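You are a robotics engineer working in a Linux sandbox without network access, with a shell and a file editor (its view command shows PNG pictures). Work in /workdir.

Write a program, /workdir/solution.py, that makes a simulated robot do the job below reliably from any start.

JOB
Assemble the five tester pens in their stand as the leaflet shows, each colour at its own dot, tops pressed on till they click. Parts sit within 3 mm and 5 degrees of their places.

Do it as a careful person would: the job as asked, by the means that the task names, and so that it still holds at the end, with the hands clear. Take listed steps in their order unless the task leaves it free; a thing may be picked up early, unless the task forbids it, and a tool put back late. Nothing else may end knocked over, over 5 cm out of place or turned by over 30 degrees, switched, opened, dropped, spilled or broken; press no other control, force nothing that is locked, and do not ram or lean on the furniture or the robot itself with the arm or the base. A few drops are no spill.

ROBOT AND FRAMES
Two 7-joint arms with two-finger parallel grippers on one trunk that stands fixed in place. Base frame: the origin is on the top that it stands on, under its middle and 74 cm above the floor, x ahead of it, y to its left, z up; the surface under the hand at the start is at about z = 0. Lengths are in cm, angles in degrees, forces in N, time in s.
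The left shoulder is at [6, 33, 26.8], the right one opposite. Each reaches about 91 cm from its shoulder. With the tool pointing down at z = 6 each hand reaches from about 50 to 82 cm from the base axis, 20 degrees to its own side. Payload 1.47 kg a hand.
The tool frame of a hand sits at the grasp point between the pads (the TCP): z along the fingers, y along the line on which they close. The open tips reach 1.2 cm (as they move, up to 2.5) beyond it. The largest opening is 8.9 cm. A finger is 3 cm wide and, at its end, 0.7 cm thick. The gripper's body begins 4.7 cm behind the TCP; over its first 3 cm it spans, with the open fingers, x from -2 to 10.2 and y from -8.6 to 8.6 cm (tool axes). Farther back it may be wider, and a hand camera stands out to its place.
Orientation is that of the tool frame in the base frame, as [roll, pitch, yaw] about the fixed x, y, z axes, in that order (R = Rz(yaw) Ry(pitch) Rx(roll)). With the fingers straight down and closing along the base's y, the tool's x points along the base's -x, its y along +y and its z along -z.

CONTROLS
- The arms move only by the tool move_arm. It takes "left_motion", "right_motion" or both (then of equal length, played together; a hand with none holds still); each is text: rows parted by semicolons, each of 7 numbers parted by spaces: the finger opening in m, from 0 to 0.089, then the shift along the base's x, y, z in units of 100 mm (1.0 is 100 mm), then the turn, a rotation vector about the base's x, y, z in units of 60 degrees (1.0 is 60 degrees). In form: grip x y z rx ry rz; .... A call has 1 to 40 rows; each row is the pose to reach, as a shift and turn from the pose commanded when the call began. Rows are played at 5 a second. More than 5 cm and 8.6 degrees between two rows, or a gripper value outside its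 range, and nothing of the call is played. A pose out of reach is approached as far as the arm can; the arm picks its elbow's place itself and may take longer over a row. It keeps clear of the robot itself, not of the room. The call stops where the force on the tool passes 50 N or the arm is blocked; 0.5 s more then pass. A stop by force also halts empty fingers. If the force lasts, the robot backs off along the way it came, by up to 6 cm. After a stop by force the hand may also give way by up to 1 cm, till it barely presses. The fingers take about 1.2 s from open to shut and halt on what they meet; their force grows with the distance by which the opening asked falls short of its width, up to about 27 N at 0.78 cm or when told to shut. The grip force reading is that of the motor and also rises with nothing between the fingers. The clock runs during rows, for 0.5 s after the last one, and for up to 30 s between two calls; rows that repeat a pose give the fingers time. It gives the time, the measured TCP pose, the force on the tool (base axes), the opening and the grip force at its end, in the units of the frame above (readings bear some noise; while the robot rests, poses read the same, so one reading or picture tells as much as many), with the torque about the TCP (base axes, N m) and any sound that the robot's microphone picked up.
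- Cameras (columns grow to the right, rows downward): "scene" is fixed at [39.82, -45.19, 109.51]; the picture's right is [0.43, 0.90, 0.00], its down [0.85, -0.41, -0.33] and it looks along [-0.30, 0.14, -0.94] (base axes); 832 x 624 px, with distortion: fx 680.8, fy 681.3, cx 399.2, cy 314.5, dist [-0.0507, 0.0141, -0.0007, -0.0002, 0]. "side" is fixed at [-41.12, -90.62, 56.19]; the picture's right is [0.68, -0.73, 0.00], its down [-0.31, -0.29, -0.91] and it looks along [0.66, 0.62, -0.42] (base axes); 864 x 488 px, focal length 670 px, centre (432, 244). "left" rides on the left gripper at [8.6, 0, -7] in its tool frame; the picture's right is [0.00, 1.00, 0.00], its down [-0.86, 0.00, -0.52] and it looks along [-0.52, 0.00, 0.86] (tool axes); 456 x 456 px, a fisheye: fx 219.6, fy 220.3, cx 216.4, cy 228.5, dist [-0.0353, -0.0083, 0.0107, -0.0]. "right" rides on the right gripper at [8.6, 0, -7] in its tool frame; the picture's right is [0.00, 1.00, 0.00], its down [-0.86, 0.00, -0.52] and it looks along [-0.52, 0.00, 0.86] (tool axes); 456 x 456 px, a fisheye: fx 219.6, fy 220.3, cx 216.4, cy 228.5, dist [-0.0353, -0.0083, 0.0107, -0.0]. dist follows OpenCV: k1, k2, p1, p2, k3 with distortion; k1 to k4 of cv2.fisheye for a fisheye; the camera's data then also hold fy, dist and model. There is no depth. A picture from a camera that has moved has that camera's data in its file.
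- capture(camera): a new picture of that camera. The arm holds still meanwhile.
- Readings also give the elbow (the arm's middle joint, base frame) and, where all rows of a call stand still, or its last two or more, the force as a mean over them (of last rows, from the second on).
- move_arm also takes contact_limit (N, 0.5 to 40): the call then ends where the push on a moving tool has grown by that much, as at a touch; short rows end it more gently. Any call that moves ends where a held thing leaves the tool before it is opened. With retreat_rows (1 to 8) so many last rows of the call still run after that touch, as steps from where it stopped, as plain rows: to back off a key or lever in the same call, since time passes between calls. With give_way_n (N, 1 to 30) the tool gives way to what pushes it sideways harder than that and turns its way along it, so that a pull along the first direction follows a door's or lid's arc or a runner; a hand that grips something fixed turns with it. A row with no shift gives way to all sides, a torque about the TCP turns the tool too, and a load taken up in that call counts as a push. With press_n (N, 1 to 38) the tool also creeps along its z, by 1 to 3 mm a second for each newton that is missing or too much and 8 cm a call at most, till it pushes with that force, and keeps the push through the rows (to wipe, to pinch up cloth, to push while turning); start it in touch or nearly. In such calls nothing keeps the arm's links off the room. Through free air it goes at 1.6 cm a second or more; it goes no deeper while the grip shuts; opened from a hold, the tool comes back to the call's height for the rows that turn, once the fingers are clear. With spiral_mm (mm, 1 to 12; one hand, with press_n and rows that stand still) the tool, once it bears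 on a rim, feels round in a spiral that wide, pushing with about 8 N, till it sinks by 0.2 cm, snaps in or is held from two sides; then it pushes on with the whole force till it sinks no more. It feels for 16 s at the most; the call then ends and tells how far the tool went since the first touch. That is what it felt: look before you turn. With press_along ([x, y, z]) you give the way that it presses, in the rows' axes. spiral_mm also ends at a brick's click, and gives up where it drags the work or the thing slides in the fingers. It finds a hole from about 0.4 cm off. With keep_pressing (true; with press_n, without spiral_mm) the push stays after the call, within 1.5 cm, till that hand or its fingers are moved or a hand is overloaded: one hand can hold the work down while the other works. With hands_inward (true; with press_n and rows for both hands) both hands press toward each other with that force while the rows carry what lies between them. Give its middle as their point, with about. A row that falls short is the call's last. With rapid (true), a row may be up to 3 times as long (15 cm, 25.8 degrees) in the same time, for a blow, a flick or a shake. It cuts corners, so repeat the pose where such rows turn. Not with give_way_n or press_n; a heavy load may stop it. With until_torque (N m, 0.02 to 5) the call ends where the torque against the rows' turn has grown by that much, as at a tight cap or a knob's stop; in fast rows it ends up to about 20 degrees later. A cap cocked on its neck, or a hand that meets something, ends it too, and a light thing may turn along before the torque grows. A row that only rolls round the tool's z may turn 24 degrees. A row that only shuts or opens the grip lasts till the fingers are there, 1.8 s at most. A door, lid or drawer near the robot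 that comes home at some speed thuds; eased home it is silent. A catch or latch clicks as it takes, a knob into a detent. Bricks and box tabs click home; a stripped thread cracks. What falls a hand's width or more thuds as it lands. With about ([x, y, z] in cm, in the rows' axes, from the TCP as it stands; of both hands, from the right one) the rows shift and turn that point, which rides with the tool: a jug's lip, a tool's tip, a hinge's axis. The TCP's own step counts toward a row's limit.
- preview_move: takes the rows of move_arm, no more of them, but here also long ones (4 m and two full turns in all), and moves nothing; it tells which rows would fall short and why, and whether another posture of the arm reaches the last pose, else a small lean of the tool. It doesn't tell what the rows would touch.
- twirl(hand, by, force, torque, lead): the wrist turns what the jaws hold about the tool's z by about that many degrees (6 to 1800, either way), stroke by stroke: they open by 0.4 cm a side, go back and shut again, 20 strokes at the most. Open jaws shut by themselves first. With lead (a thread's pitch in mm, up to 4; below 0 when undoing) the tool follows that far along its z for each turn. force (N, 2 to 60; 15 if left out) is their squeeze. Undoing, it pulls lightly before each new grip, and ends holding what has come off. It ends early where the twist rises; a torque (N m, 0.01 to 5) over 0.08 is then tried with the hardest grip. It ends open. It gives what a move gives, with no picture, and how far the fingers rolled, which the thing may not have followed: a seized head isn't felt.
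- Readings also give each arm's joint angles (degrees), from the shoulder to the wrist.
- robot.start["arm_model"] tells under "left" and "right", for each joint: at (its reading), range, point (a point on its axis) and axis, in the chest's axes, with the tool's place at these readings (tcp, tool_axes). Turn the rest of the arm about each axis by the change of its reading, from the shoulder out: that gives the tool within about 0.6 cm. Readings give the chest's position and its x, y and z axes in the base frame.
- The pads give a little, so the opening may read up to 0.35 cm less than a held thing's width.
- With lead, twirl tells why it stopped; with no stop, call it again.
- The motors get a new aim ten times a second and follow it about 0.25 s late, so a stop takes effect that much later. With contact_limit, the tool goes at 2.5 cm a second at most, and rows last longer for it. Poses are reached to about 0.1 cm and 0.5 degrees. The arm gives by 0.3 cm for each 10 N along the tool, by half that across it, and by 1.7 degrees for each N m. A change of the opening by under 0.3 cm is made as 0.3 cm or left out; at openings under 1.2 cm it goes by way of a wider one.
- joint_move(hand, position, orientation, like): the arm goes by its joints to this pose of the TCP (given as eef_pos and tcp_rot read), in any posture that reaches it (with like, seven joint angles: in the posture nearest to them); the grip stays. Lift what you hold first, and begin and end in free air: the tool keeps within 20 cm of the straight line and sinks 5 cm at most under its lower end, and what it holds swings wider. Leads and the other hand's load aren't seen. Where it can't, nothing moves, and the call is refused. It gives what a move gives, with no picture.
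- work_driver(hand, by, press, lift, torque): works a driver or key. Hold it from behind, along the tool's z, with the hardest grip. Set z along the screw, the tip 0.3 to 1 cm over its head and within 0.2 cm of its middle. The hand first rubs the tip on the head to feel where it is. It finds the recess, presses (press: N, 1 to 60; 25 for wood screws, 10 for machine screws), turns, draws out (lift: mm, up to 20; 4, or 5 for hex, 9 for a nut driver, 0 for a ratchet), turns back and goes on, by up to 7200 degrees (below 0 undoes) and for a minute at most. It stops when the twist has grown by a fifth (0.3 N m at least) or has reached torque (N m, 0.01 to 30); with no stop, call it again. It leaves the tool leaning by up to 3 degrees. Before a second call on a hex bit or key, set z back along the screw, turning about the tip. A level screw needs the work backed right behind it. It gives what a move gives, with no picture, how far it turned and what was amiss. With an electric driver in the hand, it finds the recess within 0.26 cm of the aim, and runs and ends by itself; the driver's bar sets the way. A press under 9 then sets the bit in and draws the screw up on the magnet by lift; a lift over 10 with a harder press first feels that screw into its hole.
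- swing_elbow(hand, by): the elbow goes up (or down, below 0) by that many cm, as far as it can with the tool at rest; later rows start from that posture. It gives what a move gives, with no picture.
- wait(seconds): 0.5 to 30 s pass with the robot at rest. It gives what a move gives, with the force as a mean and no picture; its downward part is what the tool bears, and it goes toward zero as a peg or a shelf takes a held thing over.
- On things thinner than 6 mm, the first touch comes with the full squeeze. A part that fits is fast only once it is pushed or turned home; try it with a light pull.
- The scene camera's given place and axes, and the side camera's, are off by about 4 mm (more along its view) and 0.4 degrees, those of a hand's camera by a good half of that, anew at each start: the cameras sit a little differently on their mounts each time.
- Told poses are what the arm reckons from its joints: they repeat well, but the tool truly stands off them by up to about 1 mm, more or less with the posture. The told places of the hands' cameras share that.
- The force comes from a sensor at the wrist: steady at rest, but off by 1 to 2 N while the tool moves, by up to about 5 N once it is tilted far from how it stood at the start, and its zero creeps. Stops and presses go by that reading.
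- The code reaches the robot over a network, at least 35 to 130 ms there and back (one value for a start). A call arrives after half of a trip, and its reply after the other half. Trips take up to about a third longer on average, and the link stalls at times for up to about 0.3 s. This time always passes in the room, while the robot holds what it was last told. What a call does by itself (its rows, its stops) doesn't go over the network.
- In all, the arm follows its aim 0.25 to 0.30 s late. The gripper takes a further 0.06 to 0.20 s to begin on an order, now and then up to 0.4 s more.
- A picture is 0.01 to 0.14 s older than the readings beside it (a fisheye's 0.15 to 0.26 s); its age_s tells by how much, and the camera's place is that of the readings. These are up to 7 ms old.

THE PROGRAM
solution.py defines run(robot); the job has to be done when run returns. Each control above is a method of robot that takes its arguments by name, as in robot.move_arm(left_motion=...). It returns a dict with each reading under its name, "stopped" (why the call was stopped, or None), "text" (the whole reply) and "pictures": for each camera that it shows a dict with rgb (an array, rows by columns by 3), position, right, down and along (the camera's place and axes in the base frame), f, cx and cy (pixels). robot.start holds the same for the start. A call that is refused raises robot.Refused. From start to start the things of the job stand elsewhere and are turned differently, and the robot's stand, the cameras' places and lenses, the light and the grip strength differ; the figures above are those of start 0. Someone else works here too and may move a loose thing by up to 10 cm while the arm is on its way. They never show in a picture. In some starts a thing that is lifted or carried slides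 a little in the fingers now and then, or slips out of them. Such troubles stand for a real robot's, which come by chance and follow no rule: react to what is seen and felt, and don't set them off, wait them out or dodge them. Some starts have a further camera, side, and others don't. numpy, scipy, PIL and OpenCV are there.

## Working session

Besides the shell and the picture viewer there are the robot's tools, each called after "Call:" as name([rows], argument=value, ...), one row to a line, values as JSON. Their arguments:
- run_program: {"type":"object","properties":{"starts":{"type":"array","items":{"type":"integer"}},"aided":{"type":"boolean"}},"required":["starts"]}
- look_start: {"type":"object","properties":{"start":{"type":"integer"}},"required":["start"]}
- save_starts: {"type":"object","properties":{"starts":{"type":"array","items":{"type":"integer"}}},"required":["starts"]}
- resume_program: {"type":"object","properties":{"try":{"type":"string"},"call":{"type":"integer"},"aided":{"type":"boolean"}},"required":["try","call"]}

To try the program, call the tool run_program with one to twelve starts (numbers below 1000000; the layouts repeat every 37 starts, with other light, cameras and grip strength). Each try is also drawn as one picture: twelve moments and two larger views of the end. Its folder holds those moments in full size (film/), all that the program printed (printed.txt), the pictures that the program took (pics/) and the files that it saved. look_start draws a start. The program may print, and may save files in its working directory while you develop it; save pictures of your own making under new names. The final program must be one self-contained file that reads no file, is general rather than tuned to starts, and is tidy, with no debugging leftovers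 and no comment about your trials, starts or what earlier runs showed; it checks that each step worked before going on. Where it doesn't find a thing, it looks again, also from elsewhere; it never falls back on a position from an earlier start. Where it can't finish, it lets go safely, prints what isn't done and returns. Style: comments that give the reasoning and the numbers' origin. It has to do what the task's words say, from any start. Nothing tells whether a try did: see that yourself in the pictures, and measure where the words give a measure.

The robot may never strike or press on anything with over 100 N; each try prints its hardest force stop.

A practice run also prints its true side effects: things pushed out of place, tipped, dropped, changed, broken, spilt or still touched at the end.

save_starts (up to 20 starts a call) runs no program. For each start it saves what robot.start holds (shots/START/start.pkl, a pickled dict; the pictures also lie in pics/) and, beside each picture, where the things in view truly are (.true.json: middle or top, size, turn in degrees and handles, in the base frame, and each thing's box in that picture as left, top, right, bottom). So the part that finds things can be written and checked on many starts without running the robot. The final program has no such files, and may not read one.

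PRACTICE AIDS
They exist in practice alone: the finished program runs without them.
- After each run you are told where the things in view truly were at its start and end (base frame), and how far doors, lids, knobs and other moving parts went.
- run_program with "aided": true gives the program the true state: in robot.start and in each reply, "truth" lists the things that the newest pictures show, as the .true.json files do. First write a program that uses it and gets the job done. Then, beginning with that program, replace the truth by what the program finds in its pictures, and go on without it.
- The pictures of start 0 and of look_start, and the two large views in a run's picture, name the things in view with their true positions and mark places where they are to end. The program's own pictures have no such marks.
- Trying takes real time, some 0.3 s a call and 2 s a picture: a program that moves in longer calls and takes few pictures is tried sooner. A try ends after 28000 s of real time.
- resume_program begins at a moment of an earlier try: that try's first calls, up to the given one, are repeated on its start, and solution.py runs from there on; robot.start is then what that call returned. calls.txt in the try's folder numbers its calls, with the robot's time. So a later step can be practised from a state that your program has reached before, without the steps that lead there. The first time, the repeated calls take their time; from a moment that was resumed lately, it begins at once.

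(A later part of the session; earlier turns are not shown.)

```bash
cd /workdir; cat src/50_holds.py src/55_pushes.py src/70_bench.py
```

```text
# ---------------------------------------------------------------- ways to hold a part

# Holds with the pads on the part's sides, from which it can be fitted. The fingers lean from square to its axis
# (0 degrees) toward its upper end (90); their leading corner lies `along` the axis and `depth` past it. A lying
# part has to be stood up, and a lean near 45 shares that quarter turn between taking and fitting.
# Each row: lean, along, depth, cost (how much less sure it is than the best).
SQUARE = {('barrel', False): ((40, 6.9, 1.1, 0), (50, 6.7, 1.1, 0.2), (30, 7.3, 1.0, 0.1), (40, 11.3, 1.2, 0.5),
                              (40, 7.0, 0.48, 2), (25, 7.4, 0.48, 2), (10, 7.7, 0.48, 2)),
          ('barrel', True): ((90, 9.6, 1.5, 0), (70, 10.0, 1.1, 0.5), (50, 10.6, 1.1, 1)),
          ('refill', False): ((30, 10.2, 0.22, 0), (15, 10.4, 0.22, 0), (0, 11.5, 0.22, 0)),
          ('refill', True): ((90, 9.1, 1.5, 0), (70, 9.5, 1.0, 0.7), (50, 9.9, 0.9, 1.5)),
          ('top', False): ((30, 2.5, 0.55, 0), (38, 2.3, 0.55, 0.2), (45, 2.3, 0.55, 0.5), (22, 2.8, 0.55, 0.2),
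                           (0, 3.9, 0.55, 0.3)),
          ('top', True): ((90, 1.4, 1.5, 0), (75, 1.9, 1.1, 0.5), (60, 2.4, 1.1, 1))}
# Gaps below the first figure rule a pose out; the second covers what seeing and moving are commonly off by.
LEAST_GAP, GOOD_GAP = 0.1, 0.4
# Among lying parts the fingers come down to 0.1 cm over the floor. Leaning ones need less room there.
FLOOR_GAP = 0.1
LEANS = np.outer((1, -1), (0.1, 10, 18, 25, 32, 40)).ravel()


class Hold:
    """A tool pose at a part, with the opening to come with and the one at which the fingers should meet it.
    Holds of one `style` have the part in the same place in the hand."""

    def __init__(self, part, position, R, opening, width, cost, style=None):
        self.part, self.position, self.R = part, position, R
        self.opening, self.width, self.cost, self.style = opening, width, cost, style

    held = property(lambda self: self.part.in_tool(self.position, self.R))


def square_holds(part):
    width = 2 * part.radius
    if part.upright:
        normals = [unit(np.cross(part.axis, heading(a))) for a in range(0, 360, 15)]
    else:
        normals = [unit(UP - part.axis * part.axis[2])]
    holds = []
    for (lean, along, depth, cost), flip in itertools.product(SQUARE[part.kind, part.upright], (1, -1)):
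        c, s = np.cos(np.radians(lean)), np.sin(np.radians(lean))
        for normal in normals:
            R = tool_axes(-c * normal - s * part.axis, flip * (c * part.axis - s * normal))
            position = part.at(along) - depth * normal - R @ [1.5 * flip, 0, finger_reach(width)]
            holds.append(Hold(part, position, R, width + 1.0, width, cost, (lean, along, flip)))
    return holds


def on_corner(corner, yaw, lean, opening):
    """Tool poses with the fingers' low corners about these points, leaning by `lean` toward the heading `yaw`.
    A negative lean does the same with the hand turned half round."""
    side = np.where(np.signbit(lean), -1, 1)[:, None]
    c, s = np.cos(np.radians(lean))[:, None], np.abs(np.sin(np.radians(lean)))[:, None]
    z, x = -c * UP - s * heading(yaw), side * (c * heading(yaw) - s * UP)
    return corner - 1.5 * side * x - finger_reach(opening)[:, None] * z, np.stack([x, np.cross(z, x), z], -1)


def pad_span(lean, height):
    """From where to where a leaning pad reaches at this height over its low corner, along the way it leans."""
    lean = np.radians(np.abs(lean)) + 1e-6
    return -np.minimum(height / np.tan(lean), 3 * np.cos(lean)), height * np.tan(lean)


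def loose_holds(part):
    """Holds that are only good for lifting a lying part out of a corner. The fingers may close at any slant to
    its axis: it then turns between the pads until they meet its sides, or it is held from end to end."""
    aside = unit(np.cross(UP, part.axis))
    outline = np.array([part.at(s) + k * r * aside for a, b, r in SHAPES[part.kind] for s in np.linspace(a, b, 5)
                        for k in (-1, 1)]) - part.centre
    yaw, lean, middle = (v.ravel() for v in np.meshgrid(np.arange(0, 360, 5), LEANS, np.arange(-3, 1, 0.1)))
    along, across = heading(yaw) @ outline.T + middle[:, None], heading(yaw + 90) @ outline.T
    slant = np.degrees(np.arcsin(np.abs(heading(yaw + 90) @ part.axis).clip(0, 1)))
    depth = part.radius - FLOOR_GAP
    first, last = pad_span(lean[:, None], depth)
    inside = np.minimum(along - first, last - along)
    # At a steep slant both far corners have to meet the pads. Else its middle should, the more so the more it has
    # to turn.
    corners = np.minimum(*(np.where(v > v.max(1, keepdims=True) - 0.12, inside, -1).max(1) for v in (across, -across)))
    sides = np.minimum(middle - first[:, 0], last[:, 0] - middle) + 0.5 - slant / 45
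    margin = np.where(slant > 40, corners, sides)
    first, last = pad_span(lean[:, None], 2 * depth)
    passed = (along > first - 0.3) & (along < last + 0.3)
    low, high = np.where(passed, across, 0).min(1), np.where(passed, across, 0).max(1)
    width = np.where(slant > 70, high - low, 2 * part.radius)
    corner = (part.centre + heading(yaw + 90) * (low + high)[:, None] / 2 - heading(yaw) * middle[:, None] - depth * UP)
    position, R = on_corner(corner, yaw, lean, width)
    cost = np.abs(lean) / 40 + np.minimum(slant / 45, 0.3 + (90 - slant) / 30) + 2 * np.maximum(0, 0.9 - margin)
    return [Hold(part, position[k], R[k], high[k] - low[k] + 0.7, width[k], cost[k], (yaw[k] // 30, lean[k]))
            for k in np.nonzero(margin > 0.1)[0]]


def gripper_gaps(positions, R, openings, widths, solids):
    """The least gap from the gripper to the solids, as it comes down from above and closes, for each pose."""
    finger = np.vstack([FINGER_POINTS, KNUCKLE_BALLS])
    tips = finger[finger[:, 2] == 0]
    palm = PALM_BALLS + [0, 0, 0, 0.4]
    gaps, live = np.full(len(R), 9.0), np.arange(len(R))
    for shape, opening, rise in ((tips, openings, 0), (tips, widths, 0), (palm, None, 0), (finger, openings, 0),
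                                 (finger, widths, 0), (finger, openings, 1.5), (finger, openings, 4), (palm, None, 4)):
        if not len(live):
            break
        balls = shape if opening is None else both_fingers(shape, opening[live])
        points = placed(balls, positions[live] + rise * UP, R[live])
        middle = points.mean((0, 1))
        span = np.linalg.norm(points - middle, axis=-1).max() + balls[..., 3].max()
        near = [solid for solid in solids if solid.distance(middle) < span + 1]
        gaps[live] = np.minimum(gaps[live], clearance(near, points, balls[..., 3]))
        live = live[gaps[live] > LEAST_GAP]
    return gaps


def clear_holds(holds, solids):
    """Those of the holds that keep clear of the solids, the narrow ones at a higher cost, best first."""
    if not holds:
        return []
    columns = (np.array([getattr(hold, name) for hold in holds]) for name in ('position', 'R', 'opening', 'width'))
    gaps = gripper_gaps(*columns, solids)
    for hold, gap in zip(holds, gaps):
        hold.cost += 8 * max(0, GOOD_GAP - gap) + 0.5 * max(0, 1 - gap)
    return sorted((hold for hold, gap in zip(holds, gaps) if gap > LEAST_GAP), key=lambda hold: hold.cost)


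def standing_holds(held, tip, width):
    """Tool poses that stand the held part (tool frame) upright with its tip there, one for each 15 degrees."""
    part = held.placed(tip, UP)
    own = tool_axes(held.axis, [0, 1, 0])
    turns = [tool_axes(UP, heading(a)) @ own.T for a in range(0, 360, 15)]
    return [Hold(part, tip - R @ held.tip, R, width + 0.8, width, 0) for R in turns]


def lying_holds(held, R, kit, spot, width):
    """Tool poses that lay the held part on the spot as it lies now, one for each 15 degrees."""
    holds = []
    for turned in (turn(UP, a) @ R for a in range(0, 360, 15)):
        part = kit.lying(*held.key, spot, bearing(turned @ held.axis))
        holds.append(Hold(part, part.centre - turned @ held.centre, turned, width + 1.0, width, 0))
    return holds
# ---------------------------------------------------------------- pushing lying parts apart

# Balls that fill a fingertip, in the terms of FINGER_POINTS.
TIP_BALLS = np.array([(x, 0.35, z, 0.35) for x in np.linspace(-1.15, 1.15, 5) for z in (-0.35, -1.0)]
                     + [(x, 0.68, -1.7, 0.68) for x in (-0.8, 0, 0.8)])
# A push is eight figures: where the fingers' lowest corner starts (x, y from the part), the way it goes (x, y), the
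# tool's tilt (about x, y) and yaw, and the opening (shut below 0). These are their ranges and a small change of each.
PUSH_RANGE = np.array([(-3.5, 3.5)] * 2 + [(-5, 5)] * 2 + [(-50, 50)] * 2 + [(0, 360), (-8, 8)])
PUSH_STEP = np.array([0.2, 0.2, 0.6, 0.6, 6, 6, 8, 1])

Push = collections.namedtuple('Push', 'position R opening way cost')


def flat(points):
    return points[..., 0] + 1j * points[..., 1]


class Huddle:
    """Parts that lie close together among walls, seen from above. Each is a row of five discs; places are complex
    numbers, counted from the first part's middle."""

    def __init__(self, parts, walls):
        self.parts, self.origin, first = parts, parts[0].centre, parts[0]
        along = np.linspace(0.4, first.length - 0.4, 5)
        self.along = along - first.length / 2
        self.radius = np.array([next(r for _, b, r in SHAPES[first.kind] if s < b) for s in along])
        grid = Place(self.origin, 0).grid(15, 15, 0.1)[..., None, :]
        self.room, self.from_feet = clearance(walls, grid, 0), clearance(FEET, grid, 0)
        self.outward = flat(unit(np.stack(np.gradient(self.room), -1)))

    @staticmethod
    def cell(places):
        return tuple(np.clip(np.rint(v * 10).astype(int) + 150, 0, 300) for v in (places.real, places.imag))

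    def shove(self, balls, way, drag):
        """Where the discs end when the balls (pushes x balls x 4) go their way, and how badly they jam. Parts this
        light just give way, so overlaps are eased out step by step; `drag` stands for the finger's friction."""
        count, pushes = len(self.parts), len(way)
        middle = np.tile([flat(part.centre - self.origin) for part in self.parts], (pushes, 1))
        yaw = np.tile([np.angle(flat(part.axis)) for part in self.parts], (pushes, 1))
        touch = self.radius[:, None] + balls[:, None, None, :, 3]
        steep = (balls[:, None, None, :, 2] - self.origin[2]) / touch
        reach = touch * np.sqrt(np.maximum(1 - steep ** 2, 0))
        own = np.repeat(np.eye(count), 5, 1)[:, None]
        between = (self.radius[:, None] + np.tile(self.radius, count)) * (1 - own)
        start, jam = flat(balls[..., :3] - self.origin), np.zeros(pushes)
        for share in np.linspace(0, 1, 50):
            arms = np.exp(1j * yaw)[..., None] * self.along
            discs = middle[..., None] + arms
            apart = discs[..., None] - (start + share * way[:, None])[:, None, None] + 1e-9
            overlap = np.maximum(reach - np.abs(apart), 0)
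            deepest = overlap.max(-1)
            force = (overlap * apart / np.abs(apart)).sum(-1) * deepest / (overlap.sum(-1) + 1e-9)
            force += drag * deepest * (way / np.abs(way))[:, None, None]
            # A finger that meets a part from above pinches it against the floor.
            jam = np.maximum(jam, np.where(steep > 0.6, 3 * overlap, overlap - 0.2).max((1, 2, 3)))
            apart = discs[..., None] - discs.reshape(pushes, 1, 1, -1) + 1e-9
            force += (np.maximum(between / np.abs(apart) - 1, 0) * apart).sum(-1)
            cell = self.cell(discs)
            force += np.maximum(self.radius - self.room[cell], 0) * self.outward[cell]
            middle, yaw = middle + 0.35 * force.sum(-1), yaw + 0.35 * (arms.conj() * force).imag.sum(-1)
        return discs, jam

    def crowding(self, discs):
        """How hard parts that lie so are to take: close to each other, to a wall, or to an arm's foot."""
        cell = self.cell(discs)
        cost = (0.5 * np.maximum(0, 0.6 + self.radius - self.room[cell]).max(-1)
                + np.maximum(0, 7 - self.from_feet[cell][..., 2])).sum(1)
        for i, j in itertools.combinations(range(len(self.parts)), 2):
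            apart = np.abs(discs[:, i, :, None] - discs[:, j, None])
            cost += np.maximum(0, 2.2 - (apart - self.radius[:, None] - self.radius).min((1, 2)))
            cost += 0.5 * np.maximum(0, 5.5 - apart[:, 2, 2])
        return cost

    def judge(self, figures, solids):
        """Those of the pushes that keep clear of the solids, best first, and their figures."""
        tilt = Rotation.from_rotvec(np.insert(figures[:, 4:6], 2, 0, 1), degrees=True).as_matrix()
        R = tilt @ on_corner(np.zeros(3), figures[:, 6], np.zeros(len(figures)), np.zeros(len(figures)))[1]
        opening, way = figures[:, 7].clip(0, 8), np.insert(figures[:, 2:4], 2, 0, 1)
        corners = placed(both_fingers(FINGER_POINTS[[0, 1, 24, 25]], opening), np.zeros(3), R)
        lowest = corners[np.arange(len(R)), corners[..., 2].argmin(1)]
        position = self.origin + np.insert(figures[:, :2], 2, FLOOR_GAP - self.parts[0].radius, 1) - lowest
        gaps, live = np.full(len(R), 9.0), np.arange(len(R))
        loose = [solid for part in self.parts for solid in part.solids()]
        for share, around in ((0, solids + loose), (1, solids), (0.33, solids), (0.67, solids)):
            gap = gripper_gaps(position[live] + share * way[live], R[live], opening[live], opening[live], around)
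            gaps[live] = np.minimum(gaps[live], gap)
            live = live[gap > 0.15]
        balls = both_fingers(TIP_BALLS, opening[live])
        balls[..., :3] = placed(balls, position[live], R[live])
        balls = np.take_along_axis(balls, np.argsort(balls[..., 2] - balls[..., 3])[:, :14, None], 1)
        cost = 4 * np.maximum(0, GOOD_GAP - gaps[live]) + 0.03 * np.linalg.norm(way[live], axis=1)
        for drag in (0, 0.6):
            discs, jam = self.shove(balls, flat(way[live]), drag)
            cost += self.crowding(discs) / 2 + 5 * jam
        order = np.argsort(cost)
        return ([Push(position[k], R[k], opening[k], way[k], c) for k, c in zip(live[order], cost[order])],
                figures[live[order]])
# ---------------------------------------------------------------- knowing where things are

# Scores (see likeness) of parts that are there run from 0.55 up; shadows and holes stay below 0.45.
FOUND, SURELY_FOUND = 0.48, 0.7
# Until the kit is found the arms keep high, and within the room that they start in.
UNSEEN_ROOM = [Surroundings(), wall([1, 0, 0], 55), Box([68, 92, 0], np.eye(3), [100, 100, 400]), wall([0, 1, 0], 62)]
# Places along the board over which the right and the left hand look.
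BOARD_ENDS = (-17, -27, -38), (21, 31)
PARTS = list(itertools.product(SHAPES, COLOURS))


class Bench:
    """The kit and the parts as last seen, and the looking that keeps them up to date."""

    def __init__(self, robot):
        readings = dict(robot.start)
        self.hands = left, right = [Hand(robot, side, readings) for side in ('left', 'right')]
        left.other, right.other = right, left
        self.kit, self.parts, self.fitted, self.doubtful = None, {}, set(), False

    def things(self, *but):
        return self.kit.solids + [solid for key, part in self.parts.items() if key not in but for solid in part.solids()]

    def obstacles(self, *but):
        return self.things(*but) + self.kit.keep_out() if self.kit else UNSEEN_ROOM

    def go(self, hand, q):
        """One arm works at a time, while the other rests."""
        if not hand.other.parked:
            hand.other.travel(Hand.REST, self.obstacles())
        hand.travel(q, self.obstacles())

    def look_at(self, target, distance, direction=-UP, hands=None, unlike=()):
        """A view of the target along about that direction, if possible with the hand that is at work and with the
        tool turned unlike the given orientations. The target shows clear of the fingers, above the picture's middle."""
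        sight = tool_axes([-0.3, 0, 0.95], [1, 0, 0])
        for hand in hands or sorted(self.hands, key=lambda hand: hand.parked):
            for swerve in ([np.zeros(3)], [0.35 * heading(a) for a in range(0, 360, 90)]):
                directions = np.repeat(unit(unit(direction) + swerve), 24, 0)
                R = np.array([tool_axes(d, heading(15 * k) + 1e-3 * UP) @ sight.T for k, d in enumerate(directions)])
                places = target - distance * directions - R @ CAMERA_PLACE
                q, cost = hand.postures(places[:, None], R, hand.shape() + [0, 0, 0, 1.5], self.obstacles(), 8)
                novelty = np.array([min([90] + [angle_between(r, u) for u in unlike]) for r in R])
                cost = cost + np.linalg.norm(q - hand.q, axis=-1) / 150 - novelty[:, None] / 30
                if np.isfinite(cost.min()):
                    self.go(hand, q[np.unravel_index(cost.argmin(), cost.shape)])
                    return [hand.look()]
        return []

    def find_kit(self, hand):
        views = []
        for x, y in ((28, -14), (28, 4), (20, -26), (20, 14), (36, -6)):
            views += self.look_at(np.array([x, y, 0]), 44, hands=[hand])
            stand = len(views) > 1 and find_stand(views, [28, -5, BOARD[2] + STAND[2]], 28)
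            if stand:
                hand.white = stand_white(views, stand)
                board = find_board([view.retuned(hand.mount, hand.white) for view in views], stand)
                if board:
                    self.kit = Kit(board, stand, None)
                    return
        raise Trouble('the stand and its board are not to be seen')

    def tune(self, hand):
        """Calibrates the hand's camera on the stand, from above and from both ends with the tool turned each time."""
        views, turns = [], []
        for direction in ([0, 0, -1], [0, 0.6, -1], [0, -0.6, -1], [0, 0, -1], [0.4, 0.3, -1], [-0.4, -0.3, -1]):
            views += self.look_at(self.kit.stand.origin, 20, direction, [hand], turns)
            turns.append(hand.R)
            found = len(views) >= 4 and calibrate(views, self.kit.stand)
            if found:
                hand.mount, self.kit.stand = found
                hand.white = stand_white(views, self.kit.stand)
                return [view.retuned(hand.mount, hand.white) for view in views]
        raise Trouble('the %s camera could not be calibrated' % hand.side)

    def survey(self):
        for hand in self.hands:
            if hand.position[2] < 33:
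                hand.shift((33 - hand.position[2]) * UP)
        self.find_kit(self.hands[1])
        # The tall refills have to be avoided before it is known which is which.
        self.parts = {('refill', colour): self.kit.slots('refill', colour)[k] for k, colour in enumerate(COLOURS)}
        above, views, heights = [], [], []
        for hand, end in zip(self.hands[::-1], BOARD_ENDS):
            above += self.tune(hand)
            heights.append(self.kit.stand.origin[2])
            views += self.look_along(end)
        self.kit.board.origin[2] = np.mean(heights) - STAND[2]
        self.kit.order = [COLOURS[k] for k in dot_colours(above, self.kit.stand).argmax(1)]
        if len(set(self.kit.order)) < 5 or refine_board(views + above, self.kit) < 200:
            raise Trouble('the kit does not look as the leaflet shows it')
        self.parts = {}
        self.update(views, PARTS)

    def look_along(self, places):
        return [view for y in places for view in self.look_at(self.kit.board.at(np.array([-0.5, y, 0])), 24)]

    def review(self):
        """Looks over the whole board again, which slides at a push of some 5 N."""
        views = self.look_along(BOARD_ENDS[1][::-1] + (0,) + BOARD_ENDS[0])
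        rough = find_board(views, self.kit.stand)
        if rough and np.linalg.norm((rough.at(BOARD / 2) - self.kit.board.at(BOARD / 2))[:2]) > 1.5:
            self.kit.board = Place([*rough.origin[:2], self.kit.board.origin[2]], rough.yaw)
        refine_board(views, self.kit)
        self.update(views, [key for key in PARTS if key not in self.fitted])
        self.doubtful = False

    def update(self, views, keys):
        """Looks for these parts where they were, then in their slots, then anywhere in view. The best matches
        claim their places first. A part is forgotten when its place shows without it."""
        solids, found = self.things(*keys)[2:], []

        def fits(guesses):
            return [settle(views, part, self.kit, solids) for part in guesses
                    if (likeness(views, part, solids) or 0) > 0.15]

        for key in keys:
            before = self.parts.get(key)
            if not views or before and likeness(views, before, solids) is None:
                continue
            self.parts.pop(key, None)
            own = fits([before] if before else [])
            for guess in (lambda: self.kit.slots(*key), lambda: lying_guesses(views, *key, self.kit)):
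                if not any(score > (FOUND if part.upright else SURELY_FOUND) for score, part in own):
                    own += fits(guess())
            found += own
        for score, part in sorted(found, key=lambda match: -match[0]):
            taken = [solid for other in self.parts.values() for solid in other.solids()]
            spine = part.at(np.linspace(0.2, 0.8, 7) * part.length)
            if score > FOUND and part.key not in self.parts and clearance(taken, spine, 0) > 0:
                self.parts[part.key] = part

    def search(self, key, near):
        """Looks about a point and then all along the board, from above and from both sides."""
        board = self.kit.board
        spots = sorted((board.at(np.array([0, y, 0])) for y in range(-42, 43, 14)),
                       key=lambda spot: np.linalg.norm(spot - near))
        for lean, spot in itertools.product((0, 0.5, -0.4), [near * [1, 1, 0]] + spots):
            self.update(self.look_at(spot + 6 * lean * board.axes[:, 0], 26, lean * board.axes[:, 0] - UP), [key])
            if key in self.parts:
                return
        raise Trouble('the %s %s is not to be seen' % key[::-1])

    def check_stand(self, hand):
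        """Makes sure that the stand is still where it was, and finds it again if not. Gives whether that showed from
        where the hand is. Places found by one arm differ by up to 0.25 cm from posture to posture."""
        before, solids = self.kit.stand, self.things()[3:] + (hand.load.solids() if hand.held else [])

        def unmoved(stand):
            return stand and np.linalg.norm(stand.at(HOLES) - before.at(HOLES), axis=1).max() < 0.35

        if unmoved(locate_stand(hand.look(), self.kit, before, solids)):
            return True
        for direction in ([0.3, 0, -1], [0.3, 0.5, -1], [0.3, -0.5, -1], [0, 0, -1]):
            for view in self.look_at(before.origin, 26, before.axes @ direction, [hand]):
                stand = (locate_stand(view, self.kit, before, solids)
                         or locate_stand(view, self.kit, find_stand([view], before.origin, 12), ()))
                if stand and not unmoved(stand):
                    self.kit.stand, self.doubtful = stand, True
                    self.parts.update({key: self.kit.fitted(*key) for key in self.fitted})
                if stand:
                    return False
        raise Trouble('the stand is not to be seen')
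```

```bash
cd /workdir; cat src/60_seeing.py
```

```text
# ---------------------------------------------------------------- pictures

# What each refill takes from the red, green and blue behind it.
INKS = ((0.86, 0.9, 1), (1, 0.86, 0.26), (0.39, 0.9, 1), (1, 0.62, 0.97), (0.12, 0.54, 1))


def gripper_outline(position, R, opening):
    """Boxes that cover what the gripper hides from its own camera."""
    tip, boxes = finger_reach(opening), [((-1, 0, -9.2), (6.6, 12, 10))]
    for side in (-1, 1):
        boxes += [((0, side * (opening / 2 + 0.7), tip - 2.2), (3.2, 1.5, 4.6)),
                  ((0, side * (opening / 2 + 2.2), tip - 6.0), (3.4, 4.6, 4.6))]
    return [Box(position + R @ centre, R, size) for centre, size in boxes]


class View:
    """A hand camera's picture. `mount` corrects the told camera by a shift and a turn in its own axes,
    and `white` is the colour that the stand has in this camera."""

    def __init__(self, picture, gripper, mount, white):
        self.picture, self.gripper, self.white = picture, gripper, white
        told = np.column_stack([picture[name] for name in ('right', 'down', 'along')])
        self.place = picture['position'] + told @ mount[:3]
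        self.axes = told @ Rotation.from_rotvec(mount[3:], degrees=True).as_matrix()

    def retuned(self, mount, white):
        return View(self.picture, self.gripper, mount, white)

    def rgb(self):
        """With the colour cast taken out, and scaled so that the usual brightness is 1."""
        rgb = self.picture['rgb'] / self.white
        return (rgb / np.median(rgb[40:280, 100:340, 1])).astype(np.float32)

    def evidence(self):
        """For each colour a picture from 0 to 1. In log(red / green) and log(blue / green) the parts lie at: red
        (1.0, 0), orange (0.6, -0.6), green (-0.5, -0.5), blue (-0.3, 0.5); wood is at (0.26, -0.34) at most."""
        rgb = self.rgb
        red, blue = (np.log((rgb[..., k] + 0.05) / (rgb[..., 1] + 0.05)) for k in (0, 2))
        seen = {'red': ramp(np.minimum(red, red + blue), 0.25, 0.6),
                'green': ramp(np.minimum(-red, -blue), 0.1, 0.32),
                'blue': ramp(np.minimum(blue - red, 2 * blue), 0.2, 0.6)}
        seen['orange'] = ramp(np.minimum(red, -blue), 0.32, 0.46) * ramp(rgb[..., 0], 0.4, 0.6) * (1 - seen['red'])
        plain = 1 - np.max(list(seen.values()), 0)
        around = self.background(31)
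        seen['black'] = plain * ramp(rgb.max(2) / np.clip(around.max(2), 0.8, 1.1), 0.72, 0.45)
        seen['white'] = plain * ramp(rgb.min(2) / around.min(2), 1.1, 1.35)
        seen['wood'] = (red - blue) / 0.4
        # Each of the five colours, and a hole, is dark in at least one channel.
        seen['spot'] = ramp(rgb.min(2) / cv2.dilate(cv2.blur(rgb.min(2), (3, 3)), np.ones((17, 17))), 0.85, 0.45)
        return seen

    def inks(self):
        """The same for refills, which are so thin that what lies behind shows through: they are told by how much
        of that they take away in each channel."""
        taken = 1 - self.rgb / self.background(19)
        fits = np.exp((unit(taken) @ unit(INKS).T - 1) / 0.01) + 1e-30
        shares = fits / fits.sum(2, keepdims=True) * ramp(taken.max(2, keepdims=True), 0.15, 0.45)
        return dict(zip(COLOURS, np.moveaxis(shares, 2, 0).astype(np.float32).copy()))

    def background(self, size):
        return cv2.medianBlur(np.clip(self.rgb * 100, 1, 255).astype(np.uint8), size) / np.float32(100)

    def showing(self, colour, kind=None):
        return (self.inks if kind == 'refill' else self.evidence)[colour]

    def project(self, points):
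        lens, ray = self.picture, (points - self.place) @ self.axes
        across = np.hypot(ray[..., 0], ray[..., 1]) + 1e-9
        angle = np.arctan2(across, ray[..., 2])
        bent = angle * np.polyval([*lens['dist'][::-1], 1], angle ** 2)
        # The told centre counts from the corner of the first pixel, arrays from its middle.
        return ray[..., :2] * (bent / across)[..., None] * [lens['f'], lens['fy']] + [lens['cx'], lens['cy']] - 0.5

    def rays(self, pixels):
        lens = self.picture
        flat = (pixels + 0.5 - [lens['cx'], lens['cy']]) / [lens['f'], lens['fy']]
        angle = bent = np.linalg.norm(flat, axis=-1, keepdims=True)
        for _ in range(4):
            angle = bent / np.polyval([*lens['dist'][::-1], 1], angle ** 2)
        return np.concatenate([unit(flat) * np.sin(angle), np.cos(angle)], -1) @ self.axes.T

    def sample(self, image, points):
        pixels = self.project(points).astype(np.float32)
        flat = pixels.reshape(-1, pixels.shape[-2], 2)
        return cv2.remap(image, flat, None, cv2.INTER_LINEAR).reshape(pixels.shape[:-1] + image.shape[2:])

    def sees(self, points, solids=()):
        """The lens is good out to 54 degrees from its axis."""
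        rays = unit(points - self.place)
        visible = rays @ self.axes[:, 2] > np.cos(np.radians(54))
        for solid in [*self.gripper, *solids]:
            toward = solid.centre - self.place
            near = visible & (np.maximum(rays @ toward, 0) ** 2 > toward @ toward - solid.bound ** 2)
            if near.any():
                visible[near] = ~solid.hides(points[near], self.place)
        return visible


def chart(views, colour, points, solids=(), unseen=0.0, kind=None):
    """The evidence for a colour at these points, from all views that see them; near ones count most."""
    total, weights = np.full(points.shape[:-1], unseen * 1e-12), np.full(points.shape[:-1], 1e-12)
    for view in views:
        weight = view.sees(points, solids) / np.sum((points - view.place) ** 2, -1) ** 2
        total += weight * view.sample(view.showing(colour, kind), points)
        weights += weight
    return total / weights


def matches(image, points, pitch, size, pattern, yaws, count=1):
    """The best places (score, point, yaw) of a pattern in a chart whose rows run along y. The pattern gives for
    points of its own frame where the chart should be high and where low; a perfect match scores 1."""
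    high, low = pattern(Place([0, 0, 0], 0).grid(size / 2, size / 2, pitch))
    kernel, scores = (high / high.sum() - low / low.sum()).astype(np.float32), []
    for yaw in yaws:
        turned = cv2.warpAffine(kernel, cv2.getRotationMatrix2D([len(kernel) // 2] * 2, float(yaw), 1), kernel.shape)
        scores.append(cv2.filter2D(image.astype(np.float32), -1, turned))
    best, turns, found = np.max(scores, 0), np.argmax(scores, 0), []
    for _ in range(count):
        at = np.unravel_index(best.argmax(), best.shape)
        found.append((best[at], points[at], yaws[turns[at]]))
        best[np.linalg.norm(points - points[at], axis=-1) < size / 2] = -1
    return found


# ---------------------------------------------------------------- finding the stand and the board

def stand_pattern(points):
    apart = np.linalg.norm(points[..., None, :] - DISCS, axis=-1).min(-1)
    return apart < DISC_RADIUS, (apart > DISC_RADIUS + 0.3) & (np.abs(points) < STAND / 2 - 0.3).all(-1)


def find_stand(views, around, reach):
    """The stand's rough place within `reach` of a point at the height of its top, or None."""
    points = Place(around, 0).grid(reach + 12, reach + 12, 0.2)
    image = chart(views, 'spot', points, unseen=0.4)
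    score, point, yaw = matches(image, points, 0.2, 24, stand_pattern, np.arange(0, 360, 3))[0]
    if score < 0.4:
        return None
    # Turned half round, the pattern nearly fits again; the dots are the row that has colours.
    both = [Place(point, yaw), Place(Place(point, yaw).at(HOLES[2] + DOTS[2]), yaw + 180)]
    return max(both, key=lambda stand: dot_colours(views, stand)[:, 1:].sum())


def dot_colours(views, stand):
    """How much each dot looks like each colour."""
    points = np.array([Place(dot, 0).grid(0.3, 0.3, 0.15) for dot in stand.at(DOTS)])
    return np.column_stack([chart(views, colour, points).mean((1, 2)) for colour in COLOURS])


def disc_pixels(view, stand, solids):
    """The middles of the holes and dots that show plainly near where they should: {number: pixel}."""
    found = {}
    for number, centre in enumerate(stand.at(DISCS)):
        for _ in range(4):
            points = Place(centre, 0).grid(1.3, 1.3, 0.1)
            rgb, apart = view.sample(view.rgb, points), np.linalg.norm(points - centre, axis=-1)
            ground = np.median(rgb[(apart > 1.05) & (apart < 1.3)], 0)
            contrast = ground - np.median(rgb[apart < 0.5], 0) + 1e-6
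            share = ramp((ground - rgb) @ contrast / (contrast @ contrast), 0.25, 0.75) * (apart < 1.15) + 1e-9
            centre = np.tensordot(share, points, 2) / share.sum()
        radius = np.sqrt(share.sum() / np.pi) * 0.1
        if (abs(radius - DISC_RADIUS) < 0.12 and (contrast / ground).max() > 0.4
                and view.sees(points[apart < 1.0], solids).all()):
            found[number] = view.project(centre)
    return found


def disc_errors(views, pixels, stand):
    """In units of 0.2 px, which is how well a disc's middle is found."""
    return np.concatenate([(view.project(stand.at(DISCS[k])) - pixel) / 0.2
                           for view, found in zip(views, pixels) for k, pixel in found.items()])


def calibrate(views, stand):
    """The camera's mount and the stand's place that fit views from several sides, or None.
    The mount is expected within 0.3 cm and 0.3 degrees of what is told."""
    pixels = []
    for view in views:
        rough = find_stand([view], stand.origin, 3)
        pixels.append(disc_pixels(view, rough, ()) if rough and rough.axes[:, 0] @ stand.axes[:, 0] > 0 else {})
    if sum(len(found) >= 7 for found in pixels) < 3:
        return None

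    def errors(x):
        mounted = [view.retuned(x[:6], view.white) for view in views]
        return np.append(disc_errors(mounted, pixels, stand.moved(x[6:])), x[:6] / 0.3)

    fit = least_squares(errors, np.zeros(10), loss='soft_l1', f_scale=2)
    return (fit.x[:6], stand.moved(fit.x[6:])) if np.median(np.abs(fit.fun)) < 2 else None


def stand_white(views, stand):
    points = stand.grid(3, 11, 0.3)
    return np.median(np.vstack([view.sample(view.picture['rgb'], points)[view.sees(points)] for view in views]), 0)


def locate_stand(view, kit, rough, solids):
    """The stand's exact place near a rough one, from one calibrated view. None unless three discs show there,
    two of them dots of the right colours."""
    pixels = rough and disc_pixels(view, rough, solids)
    if not pixels or len(pixels) < 3:
        return None
    fit = least_squares(lambda x: disc_errors([view], [pixels], rough.moved(np.insert(x, 2, 0))), np.zeros(3),
                        loss='soft_l1', f_scale=2)
    stand = rough.moved(np.insert(fit.x, 2, 0))
    colours = dot_colours([view], stand)[range(5), [COLOURS.index(colour) for colour in kit.order]]
    return stand if np.count_nonzero(colours > 0.4) >= 2 and np.median(np.abs(fit.fun)) < 4 else None


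def board_pattern(points):
    outside = Box([0, 0, 0], np.eye(3), BOARD).distance(points)
    wood = clearance([Box([x, y, 0], np.eye(3), size) for (x, y, _), size in WOOD], points[..., None, :], 0)
    return (outside > 0.5) & (outside < 1.5) | (wood < -0.3), (outside < -0.3) & (wood > 1)


def find_board(views, stand):
    """The board's rough place, or None: a grey plate on a wooden table, with wooden pieces on it."""
    points = Place(stand.origin - (STAND[2] - 1) * UP, 0).grid(55, 55, 0.4)
    image = np.clip(chart(views, 'wood', points, unseen=0.5), 0, 1)
    score, point, yaw = matches(image, points, 0.4, 82, board_pattern, np.arange(0, 360, 2))[0]
    return Place(point - UP, yaw) if score > 0.5 else None


def refine_board(views, kit):
    """Moves the board's model onto the edges between wood and grey. Only edges whose side face is turned away
    from the camera are used, as those are true outlines."""
    for reach in (1.2, 0.8, 0.5, 0.5):
        rows, offsets = [], []
        for box in [kit.plate] + kit.wood:
            for k, sign in itertools.product((0, 1), (-1, 1)):
                normal, half = sign * box.axes[:, k], box.half[1 - k] - 0.3
                edge = (box.centre + box.half[2] * UP + box.half[k] * normal
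                        + np.outer(np.linspace(-half, half, int(half) + 4), box.axes[:, 1 - k]))
                across = edge[:, None] + np.outer(np.linspace(-reach, reach, 15), normal) + 0.02 * UP
                for view in views:
                    wood = view.sample(view.evidence['wood'], across)
                    inner, outer = wood[:, :3].mean(1), wood[:, -3:].mean(1)
                    good = ((np.abs(inner - outer) > 0.6) & view.sees(across, kit.solids).all(1)
                            & (unit(view.place - edge) @ normal < 0.05))
                    # Edges count less from afar, where a pixel and the arm's own errors are larger.
                    weight = 20 / np.linalg.norm(edge[good] - view.place, axis=1)
                    inside = ramp(wood[good], outer[good, None], inner[good, None]).mean(1)
                    swing = np.radians(np.cross(edge[good] - kit.board.origin, normal)[:, 2])
                    rows.append(weight[:, None] * np.column_stack([np.tile(normal[:2], (len(swing), 1)), swing]))
                    offsets.append(weight * (inside - 0.5) * 2 * reach * 15 / 14)
        rows, offsets = np.vstack(rows), np.concatenate(offsets)
        fit = least_squares(lambda x: np.append(rows @ x - offsets, 0.2 * x), np.zeros(3), loss='soft_l1', f_scale=0.1)
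        kit.board = kit.board.moved(np.insert(fit.x, 2, 0))
    return np.count_nonzero(np.abs(fit.fun) < 0.15)


# ---------------------------------------------------------------- finding parts

def silhouette(part, eye, rays, start, blur):
    """How far the part, from `start` along it, covers each ray with its colour and with its white end."""
    cos, toward = rays @ part.axis, part.tip - eye
    sin = np.sqrt(np.maximum(1 - cos ** 2, 1e-6))
    aside = np.abs(rays @ np.cross(part.axis, toward)) / sin
    along = (rays @ toward * cos - part.axis @ toward) / sin
    covers = []
    for a, b, radius in SHAPES[part.kind]:
        bulge = np.abs(cos) * np.sqrt(np.maximum(radius ** 2 - aside ** 2, 0))
        inside = np.minimum(radius - aside, bulge + np.minimum(along - max(a, start) * sin, b * sin - along))
        covers.append(ramp(inside, -blur, blur) * (b > start))
    white, coloured = covers.pop(), np.max(covers, 0)
    return (np.where(cos < 0, np.minimum(coloured, 1 - white), coloured),
            np.where(cos < 0, white, np.minimum(white, 1 - coloured)))


class Window:
    """The pixels of a view around a part that nothing hides."""

    def __init__(self, view, part, solids, margin):
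        self.view = view
        along = np.linspace(0, part.length, int(3 * part.length))
        free = along[clearance(solids, part.at(along)[:, None], 0) > 0] if part.upright else along
        self.start = free[0] if len(free) else 0.0
        spine = part.at(along[along >= self.start])
        distance = np.linalg.norm(spine - view.place, axis=1)
        self.pixel = distance.mean() / view.picture['f']
        mask, pixels = np.zeros(view.rgb.shape[:2], np.uint8), view.project(spine).round().astype(int)
        for pixel, far in zip(pixels, distance):
            cv2.circle(mask, pixel.tolist(), int((part.radius + margin) * view.picture['f'] / max(far, 5)) + 1, 1, -1)
        rays = view.rays(np.column_stack([columns, rows]))
        depth = distance[np.argmax(rays @ unit(spine - view.place).T, 1)] - 2 * part.radius
        keep = view.sees(view.place + rays * depth[:, None], solids)
        self.rays, self.shown = rays[keep], keep.sum() / max(len(keep), 1)
        self.colour = view.showing(part.colour, part.kind)[rows, columns][keep]
        self.white = view.evidence['white'][rows, columns][keep]

    def cover(self, part, blur=0.0):
        return silhouette(part, self.view.place, self.rays, self.start, max(blur, self.pixel))


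def windows(views, part, solids, margin):
    """Of the views that show a fair share of the part, the three that show it best."""
    found = [Window(view, part, solids, margin) for view in views if view.sees(part.at([0, part.length / 2])).any()]
    return sorted((w for w in found if w.shown > 0.35), key=lambda w: w.pixel / w.shown)[:3]


def likeness(views, part, solids):
    """How well the pictures bear the part out: the overlap (0 to 1) of its outline with its colour, plus up to
    a quarter for a white end that is white. None where no picture shows the place."""
    sums = np.zeros(4)
    for window in windows(views, part, solids, 0.5):
        coloured, white = window.cover(part)
        sums += [np.minimum(coloured, window.colour).sum(), np.maximum(coloured, window.colour).sum(),
                 white @ window.white, white.sum()]
    return sums[0] / sums[1] + 0.25 * sums[2] / (sums[3] + 1) if sums[1] > 10 else None


def fit_part(views, part, solids, spread, axes=np.eye(3)):
    """Moves the part's outline onto its colour. `spread` is how far it may be off, as three shifts and three turns
    in the given axes (0 where it can't). Neighbouring pixels err together, so each is given little weight."""
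    spread, first = np.asarray(spread, float), part
    free, x = np.diag(spread)[spread > 0], np.zeros(np.count_nonzero(spread))
    for margin, blur in ((0.9, 0.4), (0.5, 0.0)):
        near = windows(views, part, solids, margin)

        def errors(x):
            moved = first.moved(x @ free, first.centre, axes)
            return np.concatenate([x] + [(w.cover(moved, blur)[0] - w.colour) * 0.5 for w in near])

        x = least_squares(errors, x, xtol=1e-3, ftol=1e-3, max_nfev=15).x
        part = first.moved(x @ free, first.centre, axes)
    return part


def settle(views, part, kit, solids):
    """Fits a part that stands in a hole or lies, and gives its score with it. A lying one is tried both ways round."""
    if part.upright:
        fits = [fit_part(views, part, solids, (0.12, 0.12, 0, 0, 0, 0))]
    else:
        fits, coloured = [], (SHAPES[part.kind][0][0] + SHAPES[part.kind][-1][0]) / 2
        for fit in (part, kit.lying(*part.key, part.at(2 * coloured - part.length / 2), bearing(-part.axis))):
            for _ in range(2):
                fit = fit_part(views, fit, solids, (1, 1, 0, 0, 0, 20))
                fit = kit.lying(*part.key, fit.centre, bearing(fit.axis))
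            fits.append(fit)
    return max(((likeness(views, fit, solids) or 0, fit) for fit in fits), key=lambda found: found[0])


def lying_guesses(views, kind, colour, kit):
    """Where the colour forms a bar of the part's size on the board or the table."""
    part = Part(kind, colour, [0, 0, 0], [1, 0, 0])
    begins, ends = SHAPES[kind][0][0], SHAPES[kind][-1][0]
    ahead = np.array([view.place + 0.3 * view.place[2] * view.axes[:, 2] for view in views])
    points = Place((ahead.max(0) + ahead.min(0)) / 2, 0).grid(*np.ptp(ahead, axis=0)[:2] / 2 + 20, 0.15)
    points[..., 2] = kit.floor(points) + part.radius + 0.05
    image = chart(views, colour, points, kit.solids[2:], kind=kind)

    def bar(own):
        outside = np.maximum(np.abs(own[..., 0]) - (ends - begins) / 2, np.abs(own[..., 1]) - part.radius)
        return outside < 0, (outside > 0.15) & (outside < 0.7)

    found = matches(image, points, 0.15, ends + 1.6, bar, np.arange(0, 180, 5 if ends > 5 else 12), 5)
    return [kit.lying(kind, colour, point + heading(yaw) * (part.length - begins - ends) / 2, yaw)
            for score, point, yaw in found if score > 0.2]
```

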